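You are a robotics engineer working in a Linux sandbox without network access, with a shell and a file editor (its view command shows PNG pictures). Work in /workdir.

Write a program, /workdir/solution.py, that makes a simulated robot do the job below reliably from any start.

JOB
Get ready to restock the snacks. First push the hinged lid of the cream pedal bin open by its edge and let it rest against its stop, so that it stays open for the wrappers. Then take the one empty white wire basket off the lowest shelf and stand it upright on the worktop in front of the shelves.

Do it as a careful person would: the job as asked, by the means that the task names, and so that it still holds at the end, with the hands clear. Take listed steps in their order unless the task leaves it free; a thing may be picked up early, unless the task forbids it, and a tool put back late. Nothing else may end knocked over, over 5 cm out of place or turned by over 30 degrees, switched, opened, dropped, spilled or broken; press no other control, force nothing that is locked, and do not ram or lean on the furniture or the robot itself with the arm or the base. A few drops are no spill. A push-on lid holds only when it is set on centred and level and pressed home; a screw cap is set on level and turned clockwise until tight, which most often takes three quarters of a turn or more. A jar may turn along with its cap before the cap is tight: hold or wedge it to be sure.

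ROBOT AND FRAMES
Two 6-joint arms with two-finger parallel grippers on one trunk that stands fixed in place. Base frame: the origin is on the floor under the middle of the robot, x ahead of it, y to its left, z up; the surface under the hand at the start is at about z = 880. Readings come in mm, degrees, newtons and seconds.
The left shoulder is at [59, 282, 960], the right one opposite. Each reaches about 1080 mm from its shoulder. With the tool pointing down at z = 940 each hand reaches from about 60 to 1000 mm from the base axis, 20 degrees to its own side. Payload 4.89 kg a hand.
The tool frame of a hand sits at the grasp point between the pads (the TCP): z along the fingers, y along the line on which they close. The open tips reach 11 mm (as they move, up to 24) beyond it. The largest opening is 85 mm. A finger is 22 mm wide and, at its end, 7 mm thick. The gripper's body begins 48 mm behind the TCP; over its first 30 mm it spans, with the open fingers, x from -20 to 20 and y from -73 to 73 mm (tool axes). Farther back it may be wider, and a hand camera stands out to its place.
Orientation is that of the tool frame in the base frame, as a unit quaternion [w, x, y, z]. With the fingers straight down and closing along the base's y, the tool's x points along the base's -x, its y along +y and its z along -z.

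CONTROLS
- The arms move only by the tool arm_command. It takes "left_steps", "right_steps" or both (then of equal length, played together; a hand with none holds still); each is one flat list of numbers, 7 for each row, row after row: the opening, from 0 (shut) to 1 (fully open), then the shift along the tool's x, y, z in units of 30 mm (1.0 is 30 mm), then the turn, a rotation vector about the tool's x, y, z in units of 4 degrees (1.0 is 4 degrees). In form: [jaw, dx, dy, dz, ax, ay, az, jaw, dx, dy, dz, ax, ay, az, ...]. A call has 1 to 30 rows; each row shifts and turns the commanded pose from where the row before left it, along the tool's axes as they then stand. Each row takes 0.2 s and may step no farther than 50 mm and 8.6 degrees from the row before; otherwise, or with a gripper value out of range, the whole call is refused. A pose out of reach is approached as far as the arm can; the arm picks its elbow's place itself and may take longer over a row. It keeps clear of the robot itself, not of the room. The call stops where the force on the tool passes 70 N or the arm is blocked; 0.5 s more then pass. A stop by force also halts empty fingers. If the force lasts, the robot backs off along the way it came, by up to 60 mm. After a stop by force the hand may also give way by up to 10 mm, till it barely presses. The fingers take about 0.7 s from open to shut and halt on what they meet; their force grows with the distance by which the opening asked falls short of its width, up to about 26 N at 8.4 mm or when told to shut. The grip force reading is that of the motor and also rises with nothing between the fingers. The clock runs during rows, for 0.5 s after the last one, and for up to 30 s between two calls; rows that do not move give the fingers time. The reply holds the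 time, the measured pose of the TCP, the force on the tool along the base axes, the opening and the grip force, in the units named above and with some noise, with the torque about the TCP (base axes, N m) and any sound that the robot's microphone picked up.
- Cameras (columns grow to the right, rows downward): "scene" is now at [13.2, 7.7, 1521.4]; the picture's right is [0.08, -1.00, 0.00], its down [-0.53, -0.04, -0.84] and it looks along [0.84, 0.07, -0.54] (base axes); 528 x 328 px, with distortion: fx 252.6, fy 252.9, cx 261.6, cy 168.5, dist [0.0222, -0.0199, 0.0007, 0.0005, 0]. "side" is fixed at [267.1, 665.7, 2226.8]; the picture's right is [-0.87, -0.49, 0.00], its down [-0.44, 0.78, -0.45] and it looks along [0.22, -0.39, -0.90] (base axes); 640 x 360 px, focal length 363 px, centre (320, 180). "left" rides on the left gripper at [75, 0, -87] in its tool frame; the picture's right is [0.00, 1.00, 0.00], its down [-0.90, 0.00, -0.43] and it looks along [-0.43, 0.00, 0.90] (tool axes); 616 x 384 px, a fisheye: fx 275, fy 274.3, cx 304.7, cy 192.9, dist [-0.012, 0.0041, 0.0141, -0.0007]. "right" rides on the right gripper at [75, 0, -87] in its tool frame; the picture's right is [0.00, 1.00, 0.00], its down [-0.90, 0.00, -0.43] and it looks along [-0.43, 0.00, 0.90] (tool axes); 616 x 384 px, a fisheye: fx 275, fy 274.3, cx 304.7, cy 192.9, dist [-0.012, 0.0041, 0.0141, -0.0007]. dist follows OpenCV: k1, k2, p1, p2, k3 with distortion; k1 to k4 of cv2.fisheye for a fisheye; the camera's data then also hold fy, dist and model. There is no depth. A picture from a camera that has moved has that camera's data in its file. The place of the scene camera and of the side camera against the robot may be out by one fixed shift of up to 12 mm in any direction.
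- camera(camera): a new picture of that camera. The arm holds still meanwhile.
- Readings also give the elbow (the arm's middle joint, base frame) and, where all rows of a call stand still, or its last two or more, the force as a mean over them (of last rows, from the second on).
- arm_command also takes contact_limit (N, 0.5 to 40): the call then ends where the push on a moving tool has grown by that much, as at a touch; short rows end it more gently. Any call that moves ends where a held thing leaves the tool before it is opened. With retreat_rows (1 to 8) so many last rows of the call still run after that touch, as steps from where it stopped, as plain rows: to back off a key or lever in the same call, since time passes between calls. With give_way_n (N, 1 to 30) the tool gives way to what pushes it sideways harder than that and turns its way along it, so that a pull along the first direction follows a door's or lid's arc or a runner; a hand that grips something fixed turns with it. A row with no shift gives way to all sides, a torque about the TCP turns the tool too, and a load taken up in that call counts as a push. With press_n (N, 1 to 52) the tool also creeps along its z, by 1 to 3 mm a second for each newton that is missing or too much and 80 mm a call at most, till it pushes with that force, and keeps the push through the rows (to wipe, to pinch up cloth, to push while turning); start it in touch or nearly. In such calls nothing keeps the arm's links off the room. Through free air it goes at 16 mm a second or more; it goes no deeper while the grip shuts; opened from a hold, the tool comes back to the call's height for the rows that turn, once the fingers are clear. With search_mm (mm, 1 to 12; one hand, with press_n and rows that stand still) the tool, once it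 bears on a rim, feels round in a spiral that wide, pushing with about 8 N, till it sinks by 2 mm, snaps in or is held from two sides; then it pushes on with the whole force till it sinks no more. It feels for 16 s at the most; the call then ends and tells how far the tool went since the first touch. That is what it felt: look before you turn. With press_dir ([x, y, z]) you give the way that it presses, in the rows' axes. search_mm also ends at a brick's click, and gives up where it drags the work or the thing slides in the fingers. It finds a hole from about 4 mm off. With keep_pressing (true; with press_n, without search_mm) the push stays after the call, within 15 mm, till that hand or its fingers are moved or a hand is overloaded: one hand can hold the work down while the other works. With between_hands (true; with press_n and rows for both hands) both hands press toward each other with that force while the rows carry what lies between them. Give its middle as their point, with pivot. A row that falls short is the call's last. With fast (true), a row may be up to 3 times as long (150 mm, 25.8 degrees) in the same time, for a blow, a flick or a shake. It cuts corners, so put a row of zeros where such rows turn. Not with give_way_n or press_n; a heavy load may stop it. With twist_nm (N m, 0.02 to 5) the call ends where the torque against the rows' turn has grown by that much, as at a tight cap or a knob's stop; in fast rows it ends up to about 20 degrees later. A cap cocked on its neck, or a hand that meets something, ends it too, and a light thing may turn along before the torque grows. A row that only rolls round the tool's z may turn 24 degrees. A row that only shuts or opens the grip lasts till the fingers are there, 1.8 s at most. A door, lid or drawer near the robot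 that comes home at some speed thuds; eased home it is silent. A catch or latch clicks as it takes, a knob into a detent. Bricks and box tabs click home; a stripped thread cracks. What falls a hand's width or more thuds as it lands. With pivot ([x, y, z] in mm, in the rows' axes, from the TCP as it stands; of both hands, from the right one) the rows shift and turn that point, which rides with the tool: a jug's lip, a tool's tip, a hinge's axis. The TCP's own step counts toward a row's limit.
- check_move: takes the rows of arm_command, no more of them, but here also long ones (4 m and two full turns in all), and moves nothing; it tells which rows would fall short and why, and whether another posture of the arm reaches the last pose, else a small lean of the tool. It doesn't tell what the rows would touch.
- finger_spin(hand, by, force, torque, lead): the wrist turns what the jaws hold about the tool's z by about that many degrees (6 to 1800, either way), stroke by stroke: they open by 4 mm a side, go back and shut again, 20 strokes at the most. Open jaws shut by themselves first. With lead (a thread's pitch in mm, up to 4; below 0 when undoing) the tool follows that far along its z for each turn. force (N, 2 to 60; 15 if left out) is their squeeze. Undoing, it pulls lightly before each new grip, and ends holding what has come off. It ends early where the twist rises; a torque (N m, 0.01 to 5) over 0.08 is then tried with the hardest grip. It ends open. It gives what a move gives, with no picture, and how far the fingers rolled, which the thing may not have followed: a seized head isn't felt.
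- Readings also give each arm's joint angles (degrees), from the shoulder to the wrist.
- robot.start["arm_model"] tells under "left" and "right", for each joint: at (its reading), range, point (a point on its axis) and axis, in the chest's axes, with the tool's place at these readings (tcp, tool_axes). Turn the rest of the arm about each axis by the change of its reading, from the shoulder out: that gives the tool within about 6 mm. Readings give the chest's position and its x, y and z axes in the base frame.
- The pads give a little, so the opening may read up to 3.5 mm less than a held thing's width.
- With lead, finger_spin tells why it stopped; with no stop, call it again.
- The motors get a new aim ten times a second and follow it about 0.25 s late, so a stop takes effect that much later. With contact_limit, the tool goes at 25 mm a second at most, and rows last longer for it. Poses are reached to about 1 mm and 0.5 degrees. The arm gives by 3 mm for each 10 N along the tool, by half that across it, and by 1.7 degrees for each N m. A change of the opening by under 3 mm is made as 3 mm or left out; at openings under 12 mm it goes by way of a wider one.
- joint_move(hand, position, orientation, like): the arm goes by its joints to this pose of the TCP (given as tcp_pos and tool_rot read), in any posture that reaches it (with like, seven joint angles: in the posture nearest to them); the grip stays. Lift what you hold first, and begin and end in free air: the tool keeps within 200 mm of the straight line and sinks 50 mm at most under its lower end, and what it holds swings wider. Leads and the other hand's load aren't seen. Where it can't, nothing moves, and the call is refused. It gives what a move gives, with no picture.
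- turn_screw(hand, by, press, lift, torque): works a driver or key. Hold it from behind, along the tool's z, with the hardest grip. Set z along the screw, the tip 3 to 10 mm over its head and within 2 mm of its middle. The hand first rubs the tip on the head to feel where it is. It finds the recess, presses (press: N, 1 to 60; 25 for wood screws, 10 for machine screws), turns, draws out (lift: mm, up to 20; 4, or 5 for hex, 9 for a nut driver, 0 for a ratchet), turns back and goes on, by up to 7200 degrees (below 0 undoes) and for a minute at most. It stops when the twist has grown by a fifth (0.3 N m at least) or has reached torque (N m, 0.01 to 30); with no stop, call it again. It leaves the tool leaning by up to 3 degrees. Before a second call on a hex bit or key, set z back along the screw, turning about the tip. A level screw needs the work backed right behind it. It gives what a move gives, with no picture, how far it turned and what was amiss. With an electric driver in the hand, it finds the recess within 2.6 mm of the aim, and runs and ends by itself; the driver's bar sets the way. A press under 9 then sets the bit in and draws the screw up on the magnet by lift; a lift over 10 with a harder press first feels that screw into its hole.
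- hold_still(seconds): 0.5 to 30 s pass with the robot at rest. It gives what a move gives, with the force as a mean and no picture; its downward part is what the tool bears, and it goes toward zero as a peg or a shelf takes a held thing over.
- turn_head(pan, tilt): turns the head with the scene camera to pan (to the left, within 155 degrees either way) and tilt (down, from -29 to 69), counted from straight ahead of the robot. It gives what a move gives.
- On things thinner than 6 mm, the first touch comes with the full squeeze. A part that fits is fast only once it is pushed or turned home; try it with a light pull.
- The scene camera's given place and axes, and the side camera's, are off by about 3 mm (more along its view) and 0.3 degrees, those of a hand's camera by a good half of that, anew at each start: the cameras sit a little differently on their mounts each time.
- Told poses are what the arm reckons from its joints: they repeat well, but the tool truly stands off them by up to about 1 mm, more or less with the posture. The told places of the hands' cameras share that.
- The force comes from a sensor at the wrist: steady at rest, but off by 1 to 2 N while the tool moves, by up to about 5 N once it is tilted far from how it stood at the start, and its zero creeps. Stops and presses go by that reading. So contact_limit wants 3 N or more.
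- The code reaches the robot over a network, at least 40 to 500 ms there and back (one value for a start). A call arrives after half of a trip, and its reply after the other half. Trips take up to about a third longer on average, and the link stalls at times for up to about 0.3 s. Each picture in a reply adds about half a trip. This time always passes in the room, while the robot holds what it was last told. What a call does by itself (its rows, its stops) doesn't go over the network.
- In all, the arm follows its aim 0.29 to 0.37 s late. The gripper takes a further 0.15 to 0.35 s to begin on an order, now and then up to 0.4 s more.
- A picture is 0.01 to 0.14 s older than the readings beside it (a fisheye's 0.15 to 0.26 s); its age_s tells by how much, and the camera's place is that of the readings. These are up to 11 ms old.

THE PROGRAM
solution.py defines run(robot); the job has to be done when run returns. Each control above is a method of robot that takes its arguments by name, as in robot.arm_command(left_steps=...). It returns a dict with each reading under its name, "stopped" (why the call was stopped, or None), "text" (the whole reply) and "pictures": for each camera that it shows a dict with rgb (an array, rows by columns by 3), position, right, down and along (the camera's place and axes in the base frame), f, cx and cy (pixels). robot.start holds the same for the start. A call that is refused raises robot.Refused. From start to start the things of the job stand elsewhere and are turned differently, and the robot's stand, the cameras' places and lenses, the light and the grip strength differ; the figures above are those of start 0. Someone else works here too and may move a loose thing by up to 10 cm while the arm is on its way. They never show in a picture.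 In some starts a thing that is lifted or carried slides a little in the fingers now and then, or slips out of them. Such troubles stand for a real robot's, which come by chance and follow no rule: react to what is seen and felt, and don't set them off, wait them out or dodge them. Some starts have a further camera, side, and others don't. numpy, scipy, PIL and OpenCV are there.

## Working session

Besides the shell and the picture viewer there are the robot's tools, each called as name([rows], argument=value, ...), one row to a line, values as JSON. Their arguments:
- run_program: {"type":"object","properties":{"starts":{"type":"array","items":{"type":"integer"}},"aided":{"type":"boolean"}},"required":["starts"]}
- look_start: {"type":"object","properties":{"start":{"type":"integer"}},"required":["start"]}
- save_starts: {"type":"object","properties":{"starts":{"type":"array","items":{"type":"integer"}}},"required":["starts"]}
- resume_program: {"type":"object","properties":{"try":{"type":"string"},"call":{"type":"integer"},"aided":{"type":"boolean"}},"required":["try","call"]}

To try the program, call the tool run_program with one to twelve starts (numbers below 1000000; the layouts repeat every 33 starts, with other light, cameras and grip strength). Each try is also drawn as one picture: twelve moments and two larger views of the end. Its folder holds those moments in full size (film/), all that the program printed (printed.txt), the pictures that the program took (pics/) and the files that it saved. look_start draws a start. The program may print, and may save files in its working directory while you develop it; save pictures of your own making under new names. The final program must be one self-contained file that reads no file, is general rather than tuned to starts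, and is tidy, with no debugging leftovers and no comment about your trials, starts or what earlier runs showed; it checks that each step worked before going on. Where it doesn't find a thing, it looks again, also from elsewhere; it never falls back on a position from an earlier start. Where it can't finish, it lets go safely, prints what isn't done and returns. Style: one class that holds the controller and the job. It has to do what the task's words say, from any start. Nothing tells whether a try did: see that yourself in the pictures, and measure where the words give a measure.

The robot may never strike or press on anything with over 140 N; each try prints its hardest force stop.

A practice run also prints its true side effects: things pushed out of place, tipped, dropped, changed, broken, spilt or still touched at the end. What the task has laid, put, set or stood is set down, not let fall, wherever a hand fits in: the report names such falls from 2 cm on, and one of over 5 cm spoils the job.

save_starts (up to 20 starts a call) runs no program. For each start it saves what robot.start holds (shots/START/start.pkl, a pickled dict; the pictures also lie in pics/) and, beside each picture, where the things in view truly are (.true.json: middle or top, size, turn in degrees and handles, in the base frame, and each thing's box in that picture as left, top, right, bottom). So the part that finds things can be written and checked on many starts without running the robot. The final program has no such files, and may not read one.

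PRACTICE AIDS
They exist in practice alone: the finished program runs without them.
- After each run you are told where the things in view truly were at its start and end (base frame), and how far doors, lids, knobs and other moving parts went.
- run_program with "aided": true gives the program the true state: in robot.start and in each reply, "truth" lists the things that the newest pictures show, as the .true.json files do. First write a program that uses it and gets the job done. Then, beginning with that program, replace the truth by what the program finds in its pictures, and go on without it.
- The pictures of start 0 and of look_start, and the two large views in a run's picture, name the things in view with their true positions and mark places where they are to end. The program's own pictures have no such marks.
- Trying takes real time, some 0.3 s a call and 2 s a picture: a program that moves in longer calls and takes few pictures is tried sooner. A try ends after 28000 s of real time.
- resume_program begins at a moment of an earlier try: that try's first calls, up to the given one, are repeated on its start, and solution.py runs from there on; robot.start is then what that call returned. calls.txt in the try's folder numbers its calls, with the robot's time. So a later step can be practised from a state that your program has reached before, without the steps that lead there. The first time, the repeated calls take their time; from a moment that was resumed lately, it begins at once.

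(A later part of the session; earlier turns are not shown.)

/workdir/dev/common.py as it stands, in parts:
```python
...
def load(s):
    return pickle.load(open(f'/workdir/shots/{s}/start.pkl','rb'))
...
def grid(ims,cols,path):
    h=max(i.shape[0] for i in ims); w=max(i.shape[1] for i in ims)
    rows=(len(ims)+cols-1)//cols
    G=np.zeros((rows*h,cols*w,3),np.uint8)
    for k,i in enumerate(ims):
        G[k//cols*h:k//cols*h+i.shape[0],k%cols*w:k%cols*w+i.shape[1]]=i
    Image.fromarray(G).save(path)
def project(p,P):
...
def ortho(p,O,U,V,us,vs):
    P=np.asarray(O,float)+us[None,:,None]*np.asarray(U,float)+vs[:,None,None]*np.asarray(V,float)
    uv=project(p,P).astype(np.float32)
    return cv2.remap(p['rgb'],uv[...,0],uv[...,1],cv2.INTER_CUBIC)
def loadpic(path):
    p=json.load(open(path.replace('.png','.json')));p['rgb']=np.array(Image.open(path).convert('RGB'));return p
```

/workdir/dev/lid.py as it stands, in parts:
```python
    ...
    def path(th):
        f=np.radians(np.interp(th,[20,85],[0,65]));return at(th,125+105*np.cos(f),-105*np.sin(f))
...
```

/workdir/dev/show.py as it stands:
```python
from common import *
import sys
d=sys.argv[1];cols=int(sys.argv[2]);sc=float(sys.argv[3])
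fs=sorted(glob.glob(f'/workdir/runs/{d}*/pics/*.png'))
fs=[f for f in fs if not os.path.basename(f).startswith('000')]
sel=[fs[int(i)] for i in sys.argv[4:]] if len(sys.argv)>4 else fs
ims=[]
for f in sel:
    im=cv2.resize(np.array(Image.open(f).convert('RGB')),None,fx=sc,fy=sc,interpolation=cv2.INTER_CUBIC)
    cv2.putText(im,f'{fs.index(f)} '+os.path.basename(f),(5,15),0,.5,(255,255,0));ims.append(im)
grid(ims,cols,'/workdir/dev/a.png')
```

run_program(starts=[12,23,16], aided=true)

```text
start 12: the program ran to its end; ended at 88 s after 51 calls; force stops 2, the hardest at 95 N; side effects: none; picture: runs/007_start12/film.png
truly, at the start (base frame, mm): pedal bin lid middle [660.0, 119.0, 1243.0], turned to -0.0 degrees (shut 0.0, open 94.0); fruit snack basket middle [1162.0, -214.0, 995.0], turned -90.0 degrees; worktop in front of the shelves top [685.0, 0.0, 880.0], turned -90.0 degrees; pedal bin middle [660.0, 120.0, 1052.0], turned 0.0 degrees; jar lid middle [800.0, -430.0, 972.0], turned -80.0 degrees; pedal middle [660.0, -30.0, 919.0], turned to -0.0 degrees (shut 0.0, open 6.0); kitchen scale tare button middle [764.0, 435.0, 899.0], slid to -0.0 (shut 0.0, open 2.0); popping corn jar middle [800.0, -430.0, 927.0], turned -80.0 degrees
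truly, at the end (base frame, mm): pedal bin lid middle [661.0, 272.0, 1354.0], turned to 94.0 degrees (shut 0.0, open 94.0); fruit snack basket middle [761.0, -213.0, 955.0], turned -89.0 degrees; worktop in front of the shelves top [685.0, 0.0, 880.0], turned -90.0 degrees; pedal middle [649.0, -26.0, 919.0], turned to -0.0 degrees (shut 0.0, open 6.0); jar lid middle [800.0, -430.0, 972.0], turned -80.0 degrees; popping corn jar middle [800.0, -430.0, 927.0], turned -80.0 degrees; pedal bin middle [655.0, 124.0, 1052.0], turned -2.0 degrees; chopped peanut jar middle [978.0, -53.0, 1236.0], turned -90.0 degrees; wooden jar lid middle [978.0, -53.0, 1286.0], turned -90.0 degrees
truly, parts that move: pedal bin lid turns from 0 (shut) to 94 (open) degrees: -0 at the start, -0 to 94 on the way, 94 at the end; pedal turns from 0 (shut) to 6 (open) degrees: -0 at the start, -0 to -0 on the way, -0 at the end; kitchen scale tare button slides from 0 (shut) to 2 (open) mm: -0 at the start, -0 to -0 on the way, -0 at the end; dial turns from 0 (shut) to 355 (open) degrees: 0 at the start, 0 to 0 on the way, 0 at the end; top right pantry counter drawer slides from 0 (shut) to 705 (open) mm: 0 at the start, 0 to 0 on the way, 0 at the end
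 60 bin [660.0, 120.0] 0.0 0 lid 59.1 basket [1162.0, -214.0, 995.0] -90.0 0
88 23.9 [642.4, 212.7, 1479.1] F [-1.7, -3.1, -2.0] 0.0 None []
  = 88 bin [660.0, 120.0] 0.0 0 lid 88.1 basket [1162.0, -214.0, 995.0] -90.0 0
92 27.1 [642.4, 231.0, 1479.2] F [-1.6, -3.6, -1.9] 0.0 None []
  = 92 bin [660.0, 120.0] 0.0 0 lid 94.0 basket [1162.0, -214.0, 995.0] -90.0 0
95 30.1 [641.7, 241.7, 1478.8] F [-1.8, -9.4, -3.2] 0.0 None []
  = 95 bin [660.0, 120.0] 0.0 0 lid 94.0 basket [1162.0, -214.0, 995.0] -90.0 0
98 33.4 [641.2, 257.3, 1478.3] F [-1.5, -8.8, 1.0] 0.0 None []
  = 98 bin [660.0, 120.0] 0.0 0 lid 94.0 basket [1162.0, -214.0, 995.0] -90.0 0
  = open bin [660.0, 120.0] 0.0 0 lid 94.0 basket [1162.0, -214.0, 995.0] -90.0 0
  = shelf_far bin [655.0, 124.0] -2.0 0 lid 94.0 basket [1162.0, -214.0, 995.0] -90.0 0
  = shelf_near bin [655.0, 124.0] -2.0 0 lid 94.0 basket [1162.0, -214.0, 995.0] -90.0 0
  = pre bin [655.0, 124.0] -2.0 0 lid 94.0 basket [1162.0, -214.0, 995.0] -90.0 0
  = pre2 bin [655.0, 124.0] -2.0 0 lid 94.0 basket [1162.0, -214.0, 995.0] -90.0 0
in 52.1 [1069.4, -213.8, 1067.1] F [-3.0, -2.9, 0.0] 33.7 None []
  = in bin [655.0, 124.0] -2.0 0 lid 94.0 basket [1162.0, -214.0, 995.0] -90.0 0
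shut 55.3 [1069.2, -213.9, 1067.8] F [-2.8, -3.1, 2.5] 4.3 None []
  = shut bin [655.0, 124.0] -2.0 0 lid 94.0 basket [1162.0, -214.0, 995.0] -90.0 0
out 60.9 [820.7, -214.1, 1070.8] F [-3.4, -2.0, -1.1] 4.3 None []
  = out bin [655.0, 124.0] -2.0 0 lid 94.0 basket [912.0, -214.0, 997.0] -90.0 1
down 65.7 [754.8, -215.1, 1020.7] F [-1.6, -3.0, 3.9] 4.3 None []
  = down bin [655.0, 124.0] -2.0 0 lid 94.0 basket [864.0, -214.0, 977.0] -89.0 17
drag 70.5 [621.1, -213.0, 1017.5] F [-1.1, -2.8, 1.2] 4.3 None []
  = drag bin [655.0, 124.0] -2.0 0 lid 94.0 basket [733.0, -213.0, 981.0] -90.0 20
lower 73.5 [639.2, -213.5, 1023.5] F [-1.9, -3.1, 2.6] 4.3 None []
  = lower bin [655.0, 124.0] -2.0 0 lid 94.0 basket [745.0, -213.0, 973.0] -90.0 13
lower 76.5 [655.0, -213.6, 1026.5] F [-1.5, -1.0, 3.6] 4.3 None []
  = lower bin [655.0, 124.0] -2.0 0 lid 94.0 basket [754.0, -213.0, 964.0] -89.0 6
lower 79.3 [669.3, -214.5, 1027.8] F [-3.8, -2.4, 5.8] 4.3 None []
  = lower bin [655.0, 124.0] -2.0 0 lid 94.0 basket [761.0, -213.0, 955.0] -89.0 0
open 83.2 [669.3, -214.5, 1027.8] F [-4.0, -2.2, -0.3] 34.0 None []
  = end bin [655.0, 124.0] -2.0 0 lid 94.0 basket [761.0, -213.0, 955.0] -89.0 0
  = end2 bin [655.0, 124.0] -2.0 0 lid 94.0 basket [761.0, -213.0, 955.0] -89.0 0

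start 23: the program ran to its end; ended at 71 s after 51 calls; force stops 0; side effects: none; picture: runs/007_start23/film.png
truly, at the start (base frame, mm): pedal bin lid middle [710.0, 269.0, 1243.0], turned to -0.0 degrees (shut 0.0, open 94.0); fruit snack basket middle [1049.0, -63.0, 993.0], turned -93.0 degrees; pedal bin middle [710.0, 270.0, 1052.0], turned 0.0 degrees; pedal middle [710.0, 120.0, 919.0], turned to -0.0 degrees (shut 0.0, open 6.0); jar lid middle [850.0, -280.0, 972.0], turned -80.0 degrees; flour scoop middle [630.0, -550.0, 901.0], turned -70.0 degrees
truly, at the end (base frame, mm): pedal bin lid middle [713.0, 422.0, 1354.0], turned to 94.0 degrees (shut 0.0, open 94.0); fruit snack basket middle [810.0, -61.0, 955.0], turned -91.0 degrees; worktop in front of the shelves top [735.0, 150.0, 880.0], turned -90.0 degrees; pedal middle [687.0, 126.0, 919.0], turned to -0.0 degrees (shut 0.0, open 6.0); jar lid middle [850.0, -280.0, 972.0], turned -80.0 degrees; popping corn jar middle [850.0, -280.0, 927.0], turned -80.0 degrees; pedal bin middle [700.0, 275.0, 1052.0], turned -5.0 degrees; jar lid middle [1000.0, 107.0, 1041.0], turned -85.0 degrees; chopped peanut jar middle [1028.0, 97.0, 1236.0], turned -90.0 degrees; almond butter jar middle [1002.0, 107.0, 986.0], turned -85.0 degrees; wooden jar lid middle [1028.0, 97.0, 1286.0], turned -90.0 degrees; jar lid middle [999.0, 188.0, 1040.0], turned -87.0 degrees
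truly, parts that move: pedal bin lid turns from 0 (shut) to 94 (open) degrees: -0 at the start, -0 to 94 on the way, 94 at the end; pedal turns from 0 (shut) to 6 (open) degrees: -0 at the start, -0 to -0 on the way, -0 at the end; dial turns from 0 (shut) to 355 (open) degrees: 0 at the start, 0 to 0 on the way, 0 at the end; top right pantry counter drawer slides from 0 (shut) to 705 (open) mm: 0 at the start, 0 to 0 on the way, 0 at the end
, 1444.1] F [4.2, -2.1, -0.1] 0.0 None []
  = 60 bin [710.0, 270.0] 0.0 0 lid 59.2 basket [1049.0, -63.0, 993.0] -93.0 2
88 23.3 [602.4, 365.6, 1378.6] F [4.0, -2.2, -0.4] 0.0 None []
  = 88 bin [710.0, 270.0] 0.0 0 lid 88.3 basket [1049.0, -63.0, 993.0] -93.0 2
92 25.5 [602.0, 377.3, 1378.0] F [4.5, -1.9, -0.3] 0.0 None []
  = 92 bin [710.0, 270.0] 0.0 0 lid 94.0 basket [1049.0, -63.0, 993.0] -93.0 2
95 27.5 [602.4, 382.8, 1378.6] F [5.5, -5.3, 2.7] 0.0 None []
  = 95 bin [709.0, 271.0] -1.0 0 lid 94.0 basket [1049.0, -63.0, 993.0] -93.0 2
98 29.8 [602.4, 394.3, 1376.6] F [5.2, -5.4, 2.7] 0.0 None []
  = 98 bin [700.0, 275.0] -5.0 0 lid 94.0 basket [1049.0, -63.0, 993.0] -93.0 2
  = open bin [700.0, 275.0] -5.0 0 lid 94.0 basket [1049.0, -63.0, 993.0] -93.0 2
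  = shelf_far bin [700.0, 275.0] -5.0 0 lid 94.0 basket [1049.0, -63.0, 993.0] -93.0 2
  = shelf_near bin [700.0, 275.0] -5.0 0 lid 94.0 basket [1049.0, -63.0, 993.0] -93.0 2
  = pre bin [700.0, 275.0] -5.0 0 lid 94.0 basket [1049.0, -63.0, 993.0] -93.0 2
  = pre2 bin [700.0, 275.0] -5.0 0 lid 94.0 basket [1049.0, -63.0, 993.0] -93.0 2
in 43.2 [954.7, -59.1, 1062.7] F [1.8, 0.2, 0.1] 34.4 None []
  = in bin [700.0, 275.0] -5.0 0 lid 94.0 basket [1049.0, -63.0, 993.0] -93.0 2
shut 45.8 [954.7, -59.1, 1062.7] F [1.9, 0.1, 0.2] 4.3 None []
  = shut bin [700.0, 275.0] -5.0 0 lid 94.0 basket [1049.0, -63.0, 993.0] -93.0 2
out 48.7 [870.3, -58.3, 1071.2] F [2.4, -0.5, -1.7] 4.3 None []
  = out bin [700.0, 275.0] -5.0 0 lid 94.0 basket [962.0, -61.0, 997.0] -92.0 1
down 52.9 [805.5, -58.9, 1021.0] F [3.3, 0.5, 3.3] 4.3 None []
  = down bin [700.0, 275.0] -5.0 0 lid 94.0 basket [914.0, -63.0, 977.0] -92.0 16
drag 57.1 [670.2, -58.8, 1016.3] F [4.0, -0.5, 1.0] 4.3 None []
  = drag bin [700.0, 275.0] -5.0 0 lid 94.0 basket [783.0, -65.0, 982.0] -93.0 22
lower 59.7 [689.4, -58.1, 1024.3] F [3.0, -0.2, 2.5] 4.3 None []
  = lower bin [700.0, 275.0] -5.0 0 lid 94.0 basket [794.0, -61.0, 971.0] -92.0 12
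lower 61.9 [705.1, -59.0, 1027.2] F [3.2, 0.0, 4.0] 4.3 None []
  = lower bin [700.0, 275.0] -5.0 0 lid 94.0 basket [803.0, -61.0, 963.0] -91.0 5
lower 64.2 [718.6, -59.3, 1028.3] F [-0.6, -0.8, 7.4] 4.3 None []
  = lower bin [700.0, 275.0] -5.0 0 lid 94.0 basket [810.0, -61.0, 955.0] -91.0 0
open 67.6 [718.6, -59.3, 1028.3] F [2.1, -0.2, -0.2] 34.1 None []
  = end bin [700.0, 275.0] -5.0 0 lid 94.0 basket [810.0, -61.0, 955.0] -91.0 0
  = end2 bin [700.0, 275.0] -5.0 0 lid 94.0 basket [810.0, -61.0, 955.0] -91.0 0

start 16: the program ran to its end; ended at 75 s after 51 calls; force stops 2, the hardest at 70 N; side effects: none; picture: runs/007_start16/film.png
truly, at the start (base frame, mm): pedal bin lid middle [660.0, 119.0, 1243.0], turned to -0.0 degrees (shut 0.0, open 94.0); fruit snack basket middle [1139.0, -197.0, 995.0], turned 96.0 degrees; worktop in front of the shelves top [685.0, 0.0, 880.0], turned -90.0 degrees; pedal bin middle [660.0, 120.0, 1052.0], turned 0.0 degrees; jar lid middle [800.0, -430.0, 972.0], turned -80.0 degrees; pedal middle [660.0, -30.0, 919.0], turned to -0.0 degrees (shut 0.0, open 6.0); kitchen scale tare button middle [764.0, 435.0, 899.0], slid to -0.0 (shut 0.0, open 2.0); popping corn jar middle [800.0, -430.0, 927.0], turned -80.0 degrees
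truly, at the end (base frame, mm): pedal bin lid middle [660.0, 272.0, 1354.0], turned to 94.0 degrees (shut 0.0, open 94.0); fruit snack basket middle [761.0, -201.0, 955.0], turned 93.0 degrees; worktop in front of the shelves top [685.0, 0.0, 880.0], turned -90.0 degrees; pedal middle [655.0, -26.0, 919.0], turned to -0.0 degrees (shut 0.0, open 6.0); jar lid middle [800.0, -430.0, 972.0], turned -80.0 degrees; popping corn jar middle [800.0, -430.0, 927.0], turned -80.0 degrees; pedal bin middle [658.0, 124.0, 1052.0], turned -1.0 degrees; chopped peanut jar middle [978.0, -53.0, 1236.0], turned -90.0 degrees; wooden jar lid middle [978.0, -53.0, 1286.0], turned -90.0 degrees
truly, parts that move: pedal bin lid turns from 0 (shut) to 94 (open) degrees: -0 at the start, -0 to 94 on the way, 94 at the end; pedal turns from 0 (shut) to 6 (open) degrees: -0 at the start, -0 to -0 on the way, -0 at the end; kitchen scale tare button slides from 0 (shut) to 2 (open) mm: -0 at the start, -0 to -0 on the way, -0 at the end; dial turns from 0 (shut) to 355 (open) degrees: 0 at the start, 0 to 0 on the way, 0 at the end; top right pantry counter drawer slides from 0 (shut) to 705 (open) mm: 0 at the start, 0 to 0 on the way, 0 at the end
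, 1442.6] F [0.2, 0.4, 3.1] 0.0 None []
  = 60 bin [660.0, 120.0] 0.0 0 lid 59.2 basket [1139.0, -197.0, 995.0] 96.0 0
88 21.9 [642.4, 212.5, 1479.2] F [-0.3, 0.9, 2.4] 0.0 None []
  = 88 bin [660.0, 120.0] 0.0 0 lid 88.1 basket [1139.0, -197.0, 995.0] 96.0 0
92 24.6 [641.9, 230.9, 1479.4] F [-0.2, 0.3, 2.0] 0.0 None []
  = 92 bin [660.0, 120.0] 0.0 0 lid 94.0 basket [1139.0, -197.0, 995.0] 96.0 0
95 27.1 [642.6, 241.7, 1478.6] F [0.8, -5.1, 4.0] 0.0 None []
  = 95 bin [660.0, 120.0] 0.0 0 lid 94.0 basket [1139.0, -197.0, 995.0] 96.0 0
98 29.8 [640.7, 256.8, 1477.8] F [0.3, -5.1, 6.4] 0.0 None []
  = 98 bin [660.0, 120.0] 0.0 0 lid 94.0 basket [1139.0, -197.0, 995.0] 96.0 0
  = open bin [660.0, 120.0] 0.0 0 lid 94.0 basket [1139.0, -197.0, 995.0] 96.0 0
  = shelf_far bin [658.0, 124.0] -1.0 0 lid 94.0 basket [1139.0, -197.0, 995.0] 96.0 0
  = shelf_near bin [658.0, 124.0] -1.0 0 lid 94.0 basket [1139.0, -197.0, 995.0] 96.0 0
  = pre bin [658.0, 124.0] -1.0 0 lid 94.0 basket [1139.0, -197.0, 995.0] 96.0 0
  = pre2 bin [658.0, 124.0] -1.0 0 lid 94.0 basket [1139.0, -197.0, 995.0] 96.0 0
in 44.7 [1046.8, -205.6, 1066.8] F [-1.2, 1.0, 2.0] 34.3 None []
  = in bin [658.0, 124.0] -1.0 0 lid 94.0 basket [1139.0, -197.0, 995.0] 96.0 0
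shut 47.4 [1047.0, -205.4, 1068.3] F [0.1, 2.3, 5.3] 4.3 None []
  = shut bin [658.0, 124.0] -1.0 0 lid 94.0 basket [1138.0, -197.0, 995.0] 95.0 0
out 52.3 [819.7, -206.0, 1070.0] F [-0.3, 2.2, 1.4] 4.3 None []
  = out bin [658.0, 124.0] -1.0 0 lid 94.0 basket [911.0, -196.0, 997.0] 95.0 2
down 56.6 [754.1, -204.8, 1020.6] F [0.7, 2.5, 5.3] 4.3 None []
  = down bin [658.0, 124.0] -1.0 0 lid 94.0 basket [863.0, -194.0, 979.0] 96.0 17
drag 60.9 [620.1, -206.4, 1018.1] F [0.7, 1.8, 4.7] 4.8 None []
  = drag bin [658.0, 124.0] -1.0 0 lid 94.0 basket [731.0, -194.0, 983.0] 96.0 21
lower 63.6 [640.1, -206.2, 1024.3] F [-0.6, 3.6, 6.1] 4.3 None []
  = lower bin [658.0, 124.0] -1.0 0 lid 94.0 basket [745.0, -197.0, 974.0] 95.0 13
lower 65.9 [654.5, -206.5, 1026.6] F [0.2, 3.4, 7.1] 4.8 None []
  = lower bin [658.0, 124.0] -1.0 0 lid 94.0 basket [754.0, -200.0, 965.0] 94.0 7
lower 68.2 [669.8, -205.3, 1028.1] F [1.3, 3.2, 11.1] 4.8 None []
  = lower bin [658.0, 124.0] -1.0 0 lid 94.0 basket [762.0, -200.0, 956.0] 94.0 1
open 71.0 [669.9, -205.5, 1028.2] F [0.2, 2.1, 2.4] 34.1 None []
  = end bin [658.0, 124.0] -1.0 0 lid 94.0 basket [761.0, -201.0, 955.0] 93.0 0
  = end2 bin [658.0, 124.0] -1.0 0 lid 94.0 basket [761.0, -201.0, 955.0] 93.0 0
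```

```bash
cd /workdir/dev; sed -n 22,34p ../runs/007_start12/calls.txt; ls ../runs/007_start12/; python3 -c "
import json
for l in json.load(open('/workdir/runs/007_start12/log.json')): print(l['tag'],l['tcp'])" | sed -n 10,16p; python3 show.py 007_start12 3 1 1 2 8 9 10 11 12 13 15 16 18 23
```

```text
22 41.6 s arm_command
23 42.0 s camera
24 44.0 s arm_command
25 44.4 s camera
26 46.8 s arm_command
27 47.1 s camera
28 48.5 s arm_command
29 48.8 s camera
30 52.1 s arm_command
31 52.4 s camera
32 55.3 s arm_command
33 55.6 s camera
34 60.9 s arm_command
calls.txt
film
film.png
log.json
pics
printed.txt
solution.py
lid_open [540.9, -77.1, 1398.5]
shelf_far [639.8, -210.2, 1230.7]
shelf_near [770.7, -209.9, 1149.7]
pre [955.8, -211.7, 1100.2]
pre2 [962.1, -210.5, 1097.7]
in [1069.4, -213.8, 1067.1]
shut [1069.2, -213.9, 1067.8]
```

View /workdir/dev/a.png

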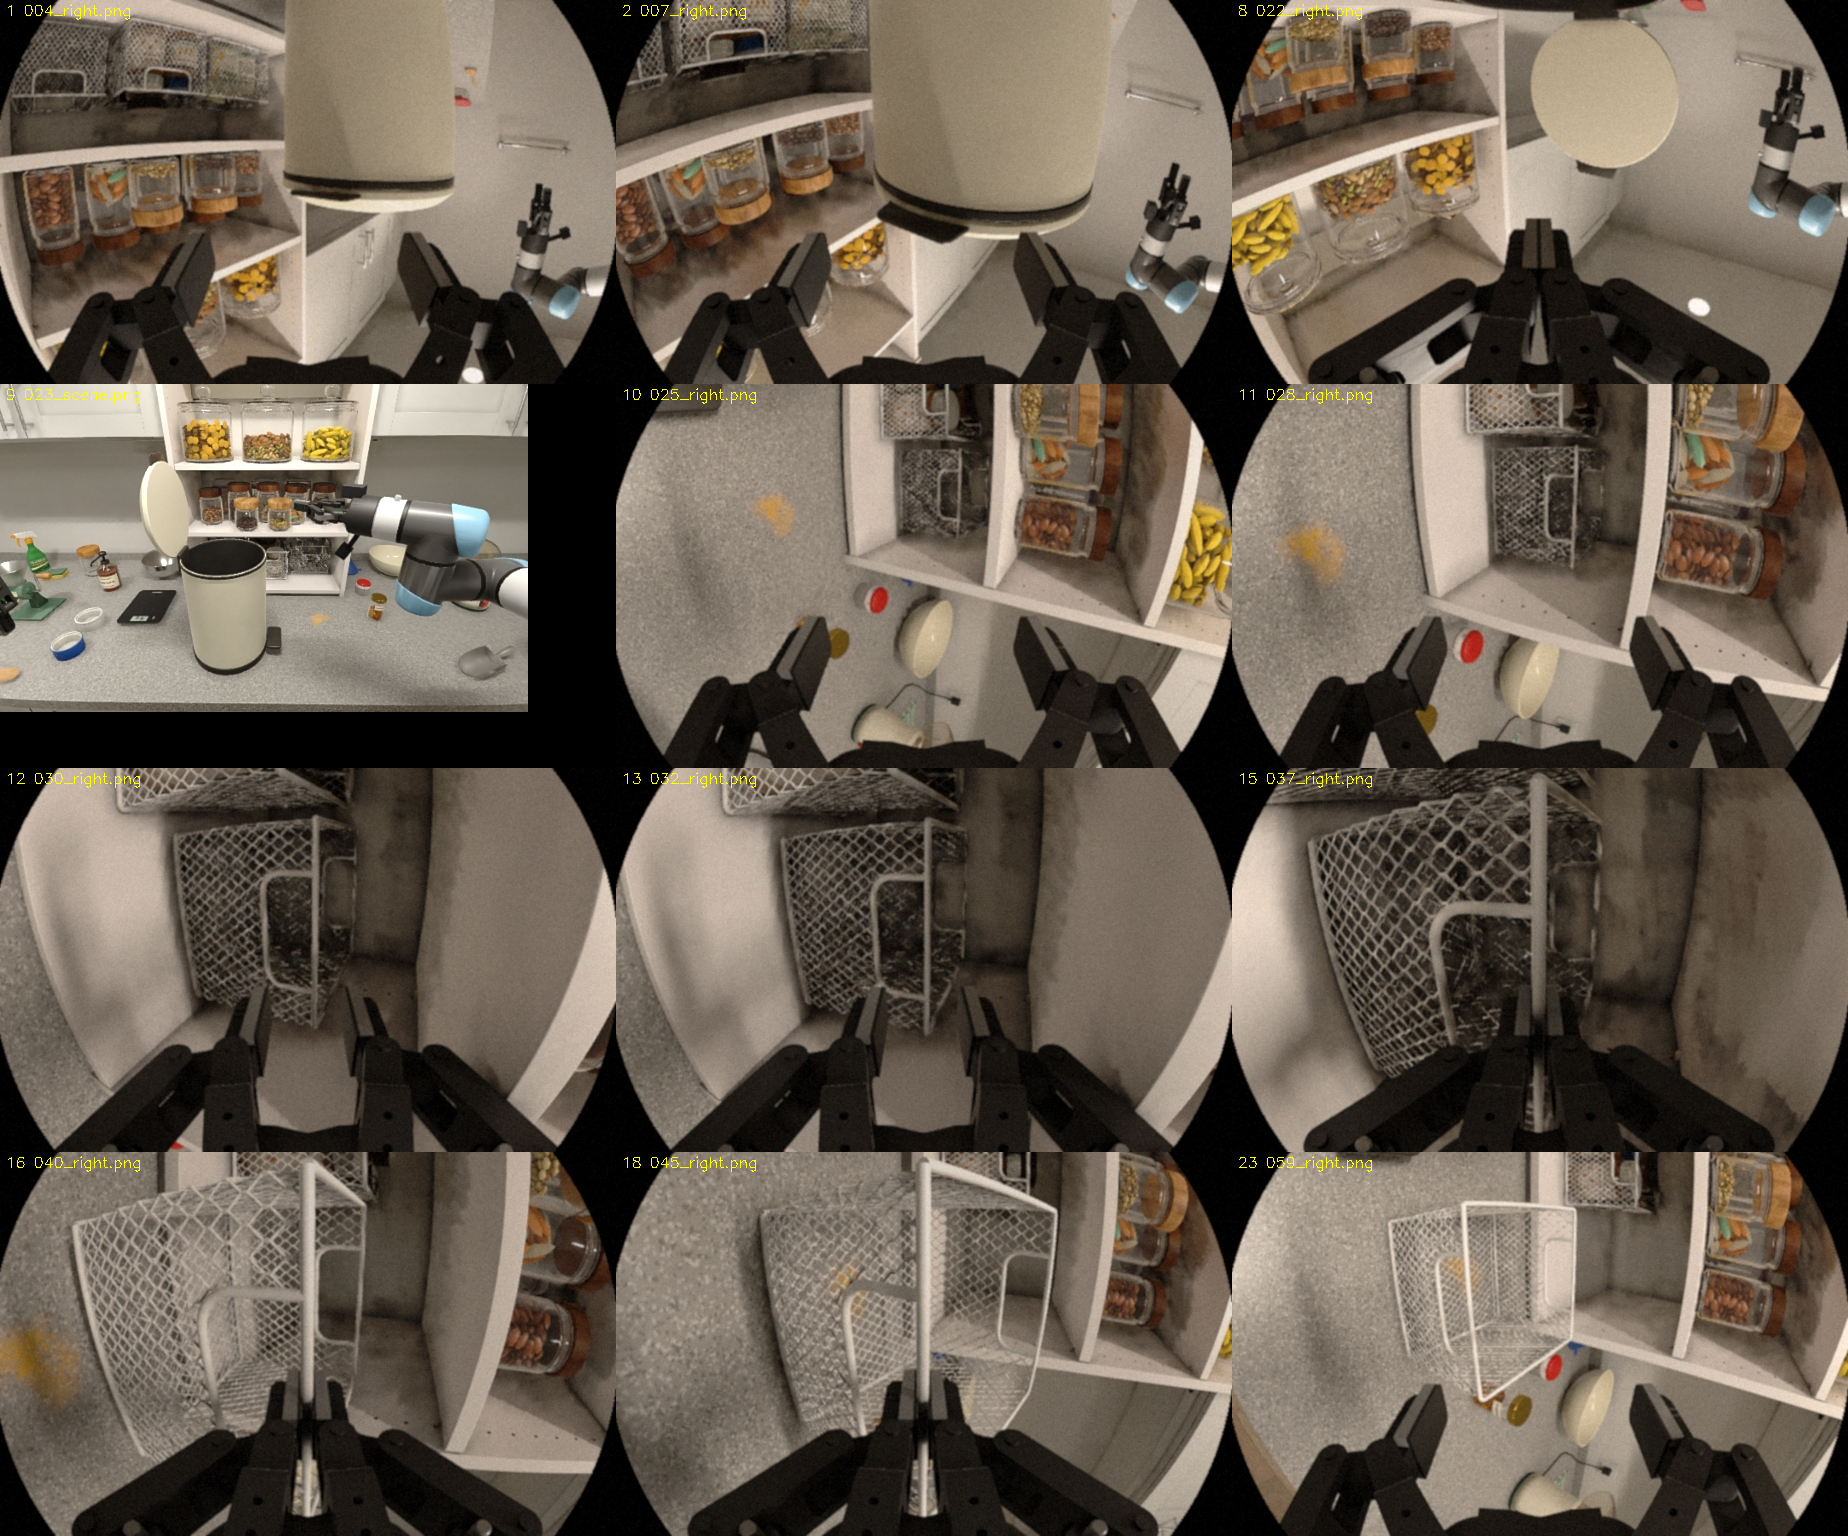

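```bash
cd /workdir/dev; cat >> common.py <<'E'
def runpics(d):
    log=json.load(open(d+'/log.json'))
    fs=[f for f in sorted(glob.glob(d+'/pics/*.png')) if not os.path.basename(f).startswith('000')]
    assert len(fs)==len(log),(len(fs),len(log))
    return [(l,f) for l,f in zip(log,fs)]
def sample(p,P):
    uv=project(p,P).astype(np.float32);return cv2.remap(p['rgb'],uv[...,0],uv[...,1],cv2.INTER_CUBIC)
def ax(im,us,vs,su=20,sv=20):
    im=np.ascontiguousarray(im)
    for u in np.arange(np.ceil(us.min()/su)*su,us.max(),su):
        i=int(np.abs(us-u).argmin());cv2.line(im,(i,0),(i,10),(255,0,0));cv2.putText(im,'%d'%u,(i-10,22),0,.35,(255,0,0))
    for v in np.arange(np.ceil(vs.min()/sv)*sv,vs.max(),sv):
        i=int(np.abs(vs-v).argmin());cv2.line(im,(0,i),(10,i),(255,0,0));cv2.putText(im,'%d'%v,(12,i+4),0,.35,(255,0,0))
    return im
E
cat > t7.py <<'E'
from common import *
ims=[]
def cyl(p,c,r,an,zs):
    a=np.radians(an)
    return ax(sample(p,np.stack(np.broadcast_arrays(c[0]+r*np.cos(a)[None],c[1]+r*np.sin(a)[None],zs[:,None]),-1)),an,zs,20,10)
for s in (12,23,16):
    R=runpics(f'/workdir/runs/007_start{s}');c=R[0][0]['T']['pedal bin']['centre']
    an=np.arange(-200,-40,.35)
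    ims.append(cyl(loadpic(R[1][1]),c,126,an,np.arange(1245,1195,-.25)))
    ims.append(cyl(loadpic(R[2][1]),c,126,an,np.arange(1245,1195,-.25)))
    ims.append(cyl(loadpic(R[0][1]),c,126,an-60,np.arange(930,870,-.3)))
for s in (12,23,16):
    R=runpics(f'/workdir/runs/007_start{s}');c=R[0][0]['T']['pedal bin']['centre']
    us=np.arange(-70,70,.31);vs=np.arange(-105,-167,-.31)
    ims.append(ax(ortho(loadpic(R[2][1]),[c[0],c[1],1229],[1,0,0],[0,1,0],us,vs),us,vs,10,10))
for s in (12,23,16):
    R=runpics(f'/workdir/runs/007_start{s}');c=R[0][0]['T']['pedal bin']['centre']
    us=np.arange(-110,110,.5);vs=np.arange(-100,-200,-.5)
    ims.append(ax(ortho(loadpic(R[0][1]),[c[0],c[1],924],[1,0,0],[0,1,0],us,vs),us,vs,20,10))
grid(ims,3,'a.png')
ims=[]
for s in (12,23,16):
    R=runpics(f'/workdir/runs/007_start{s}');c=R[0][0]['T']['pedal bin']['centre']
    for k in (10,11):
        us=np.arange(-100,-500,-1.);vs=np.arange(1200,870,-.5)
        ims.append(ax(ortho(loadpic(R[k][1]),[c[0]+265,c[1],0],[0,1,0],[0,0,1],us,vs),us,vs,40,10))
grid(ims,3,'b.png')
E
python3 t7.py
```

```text
(no output)
```

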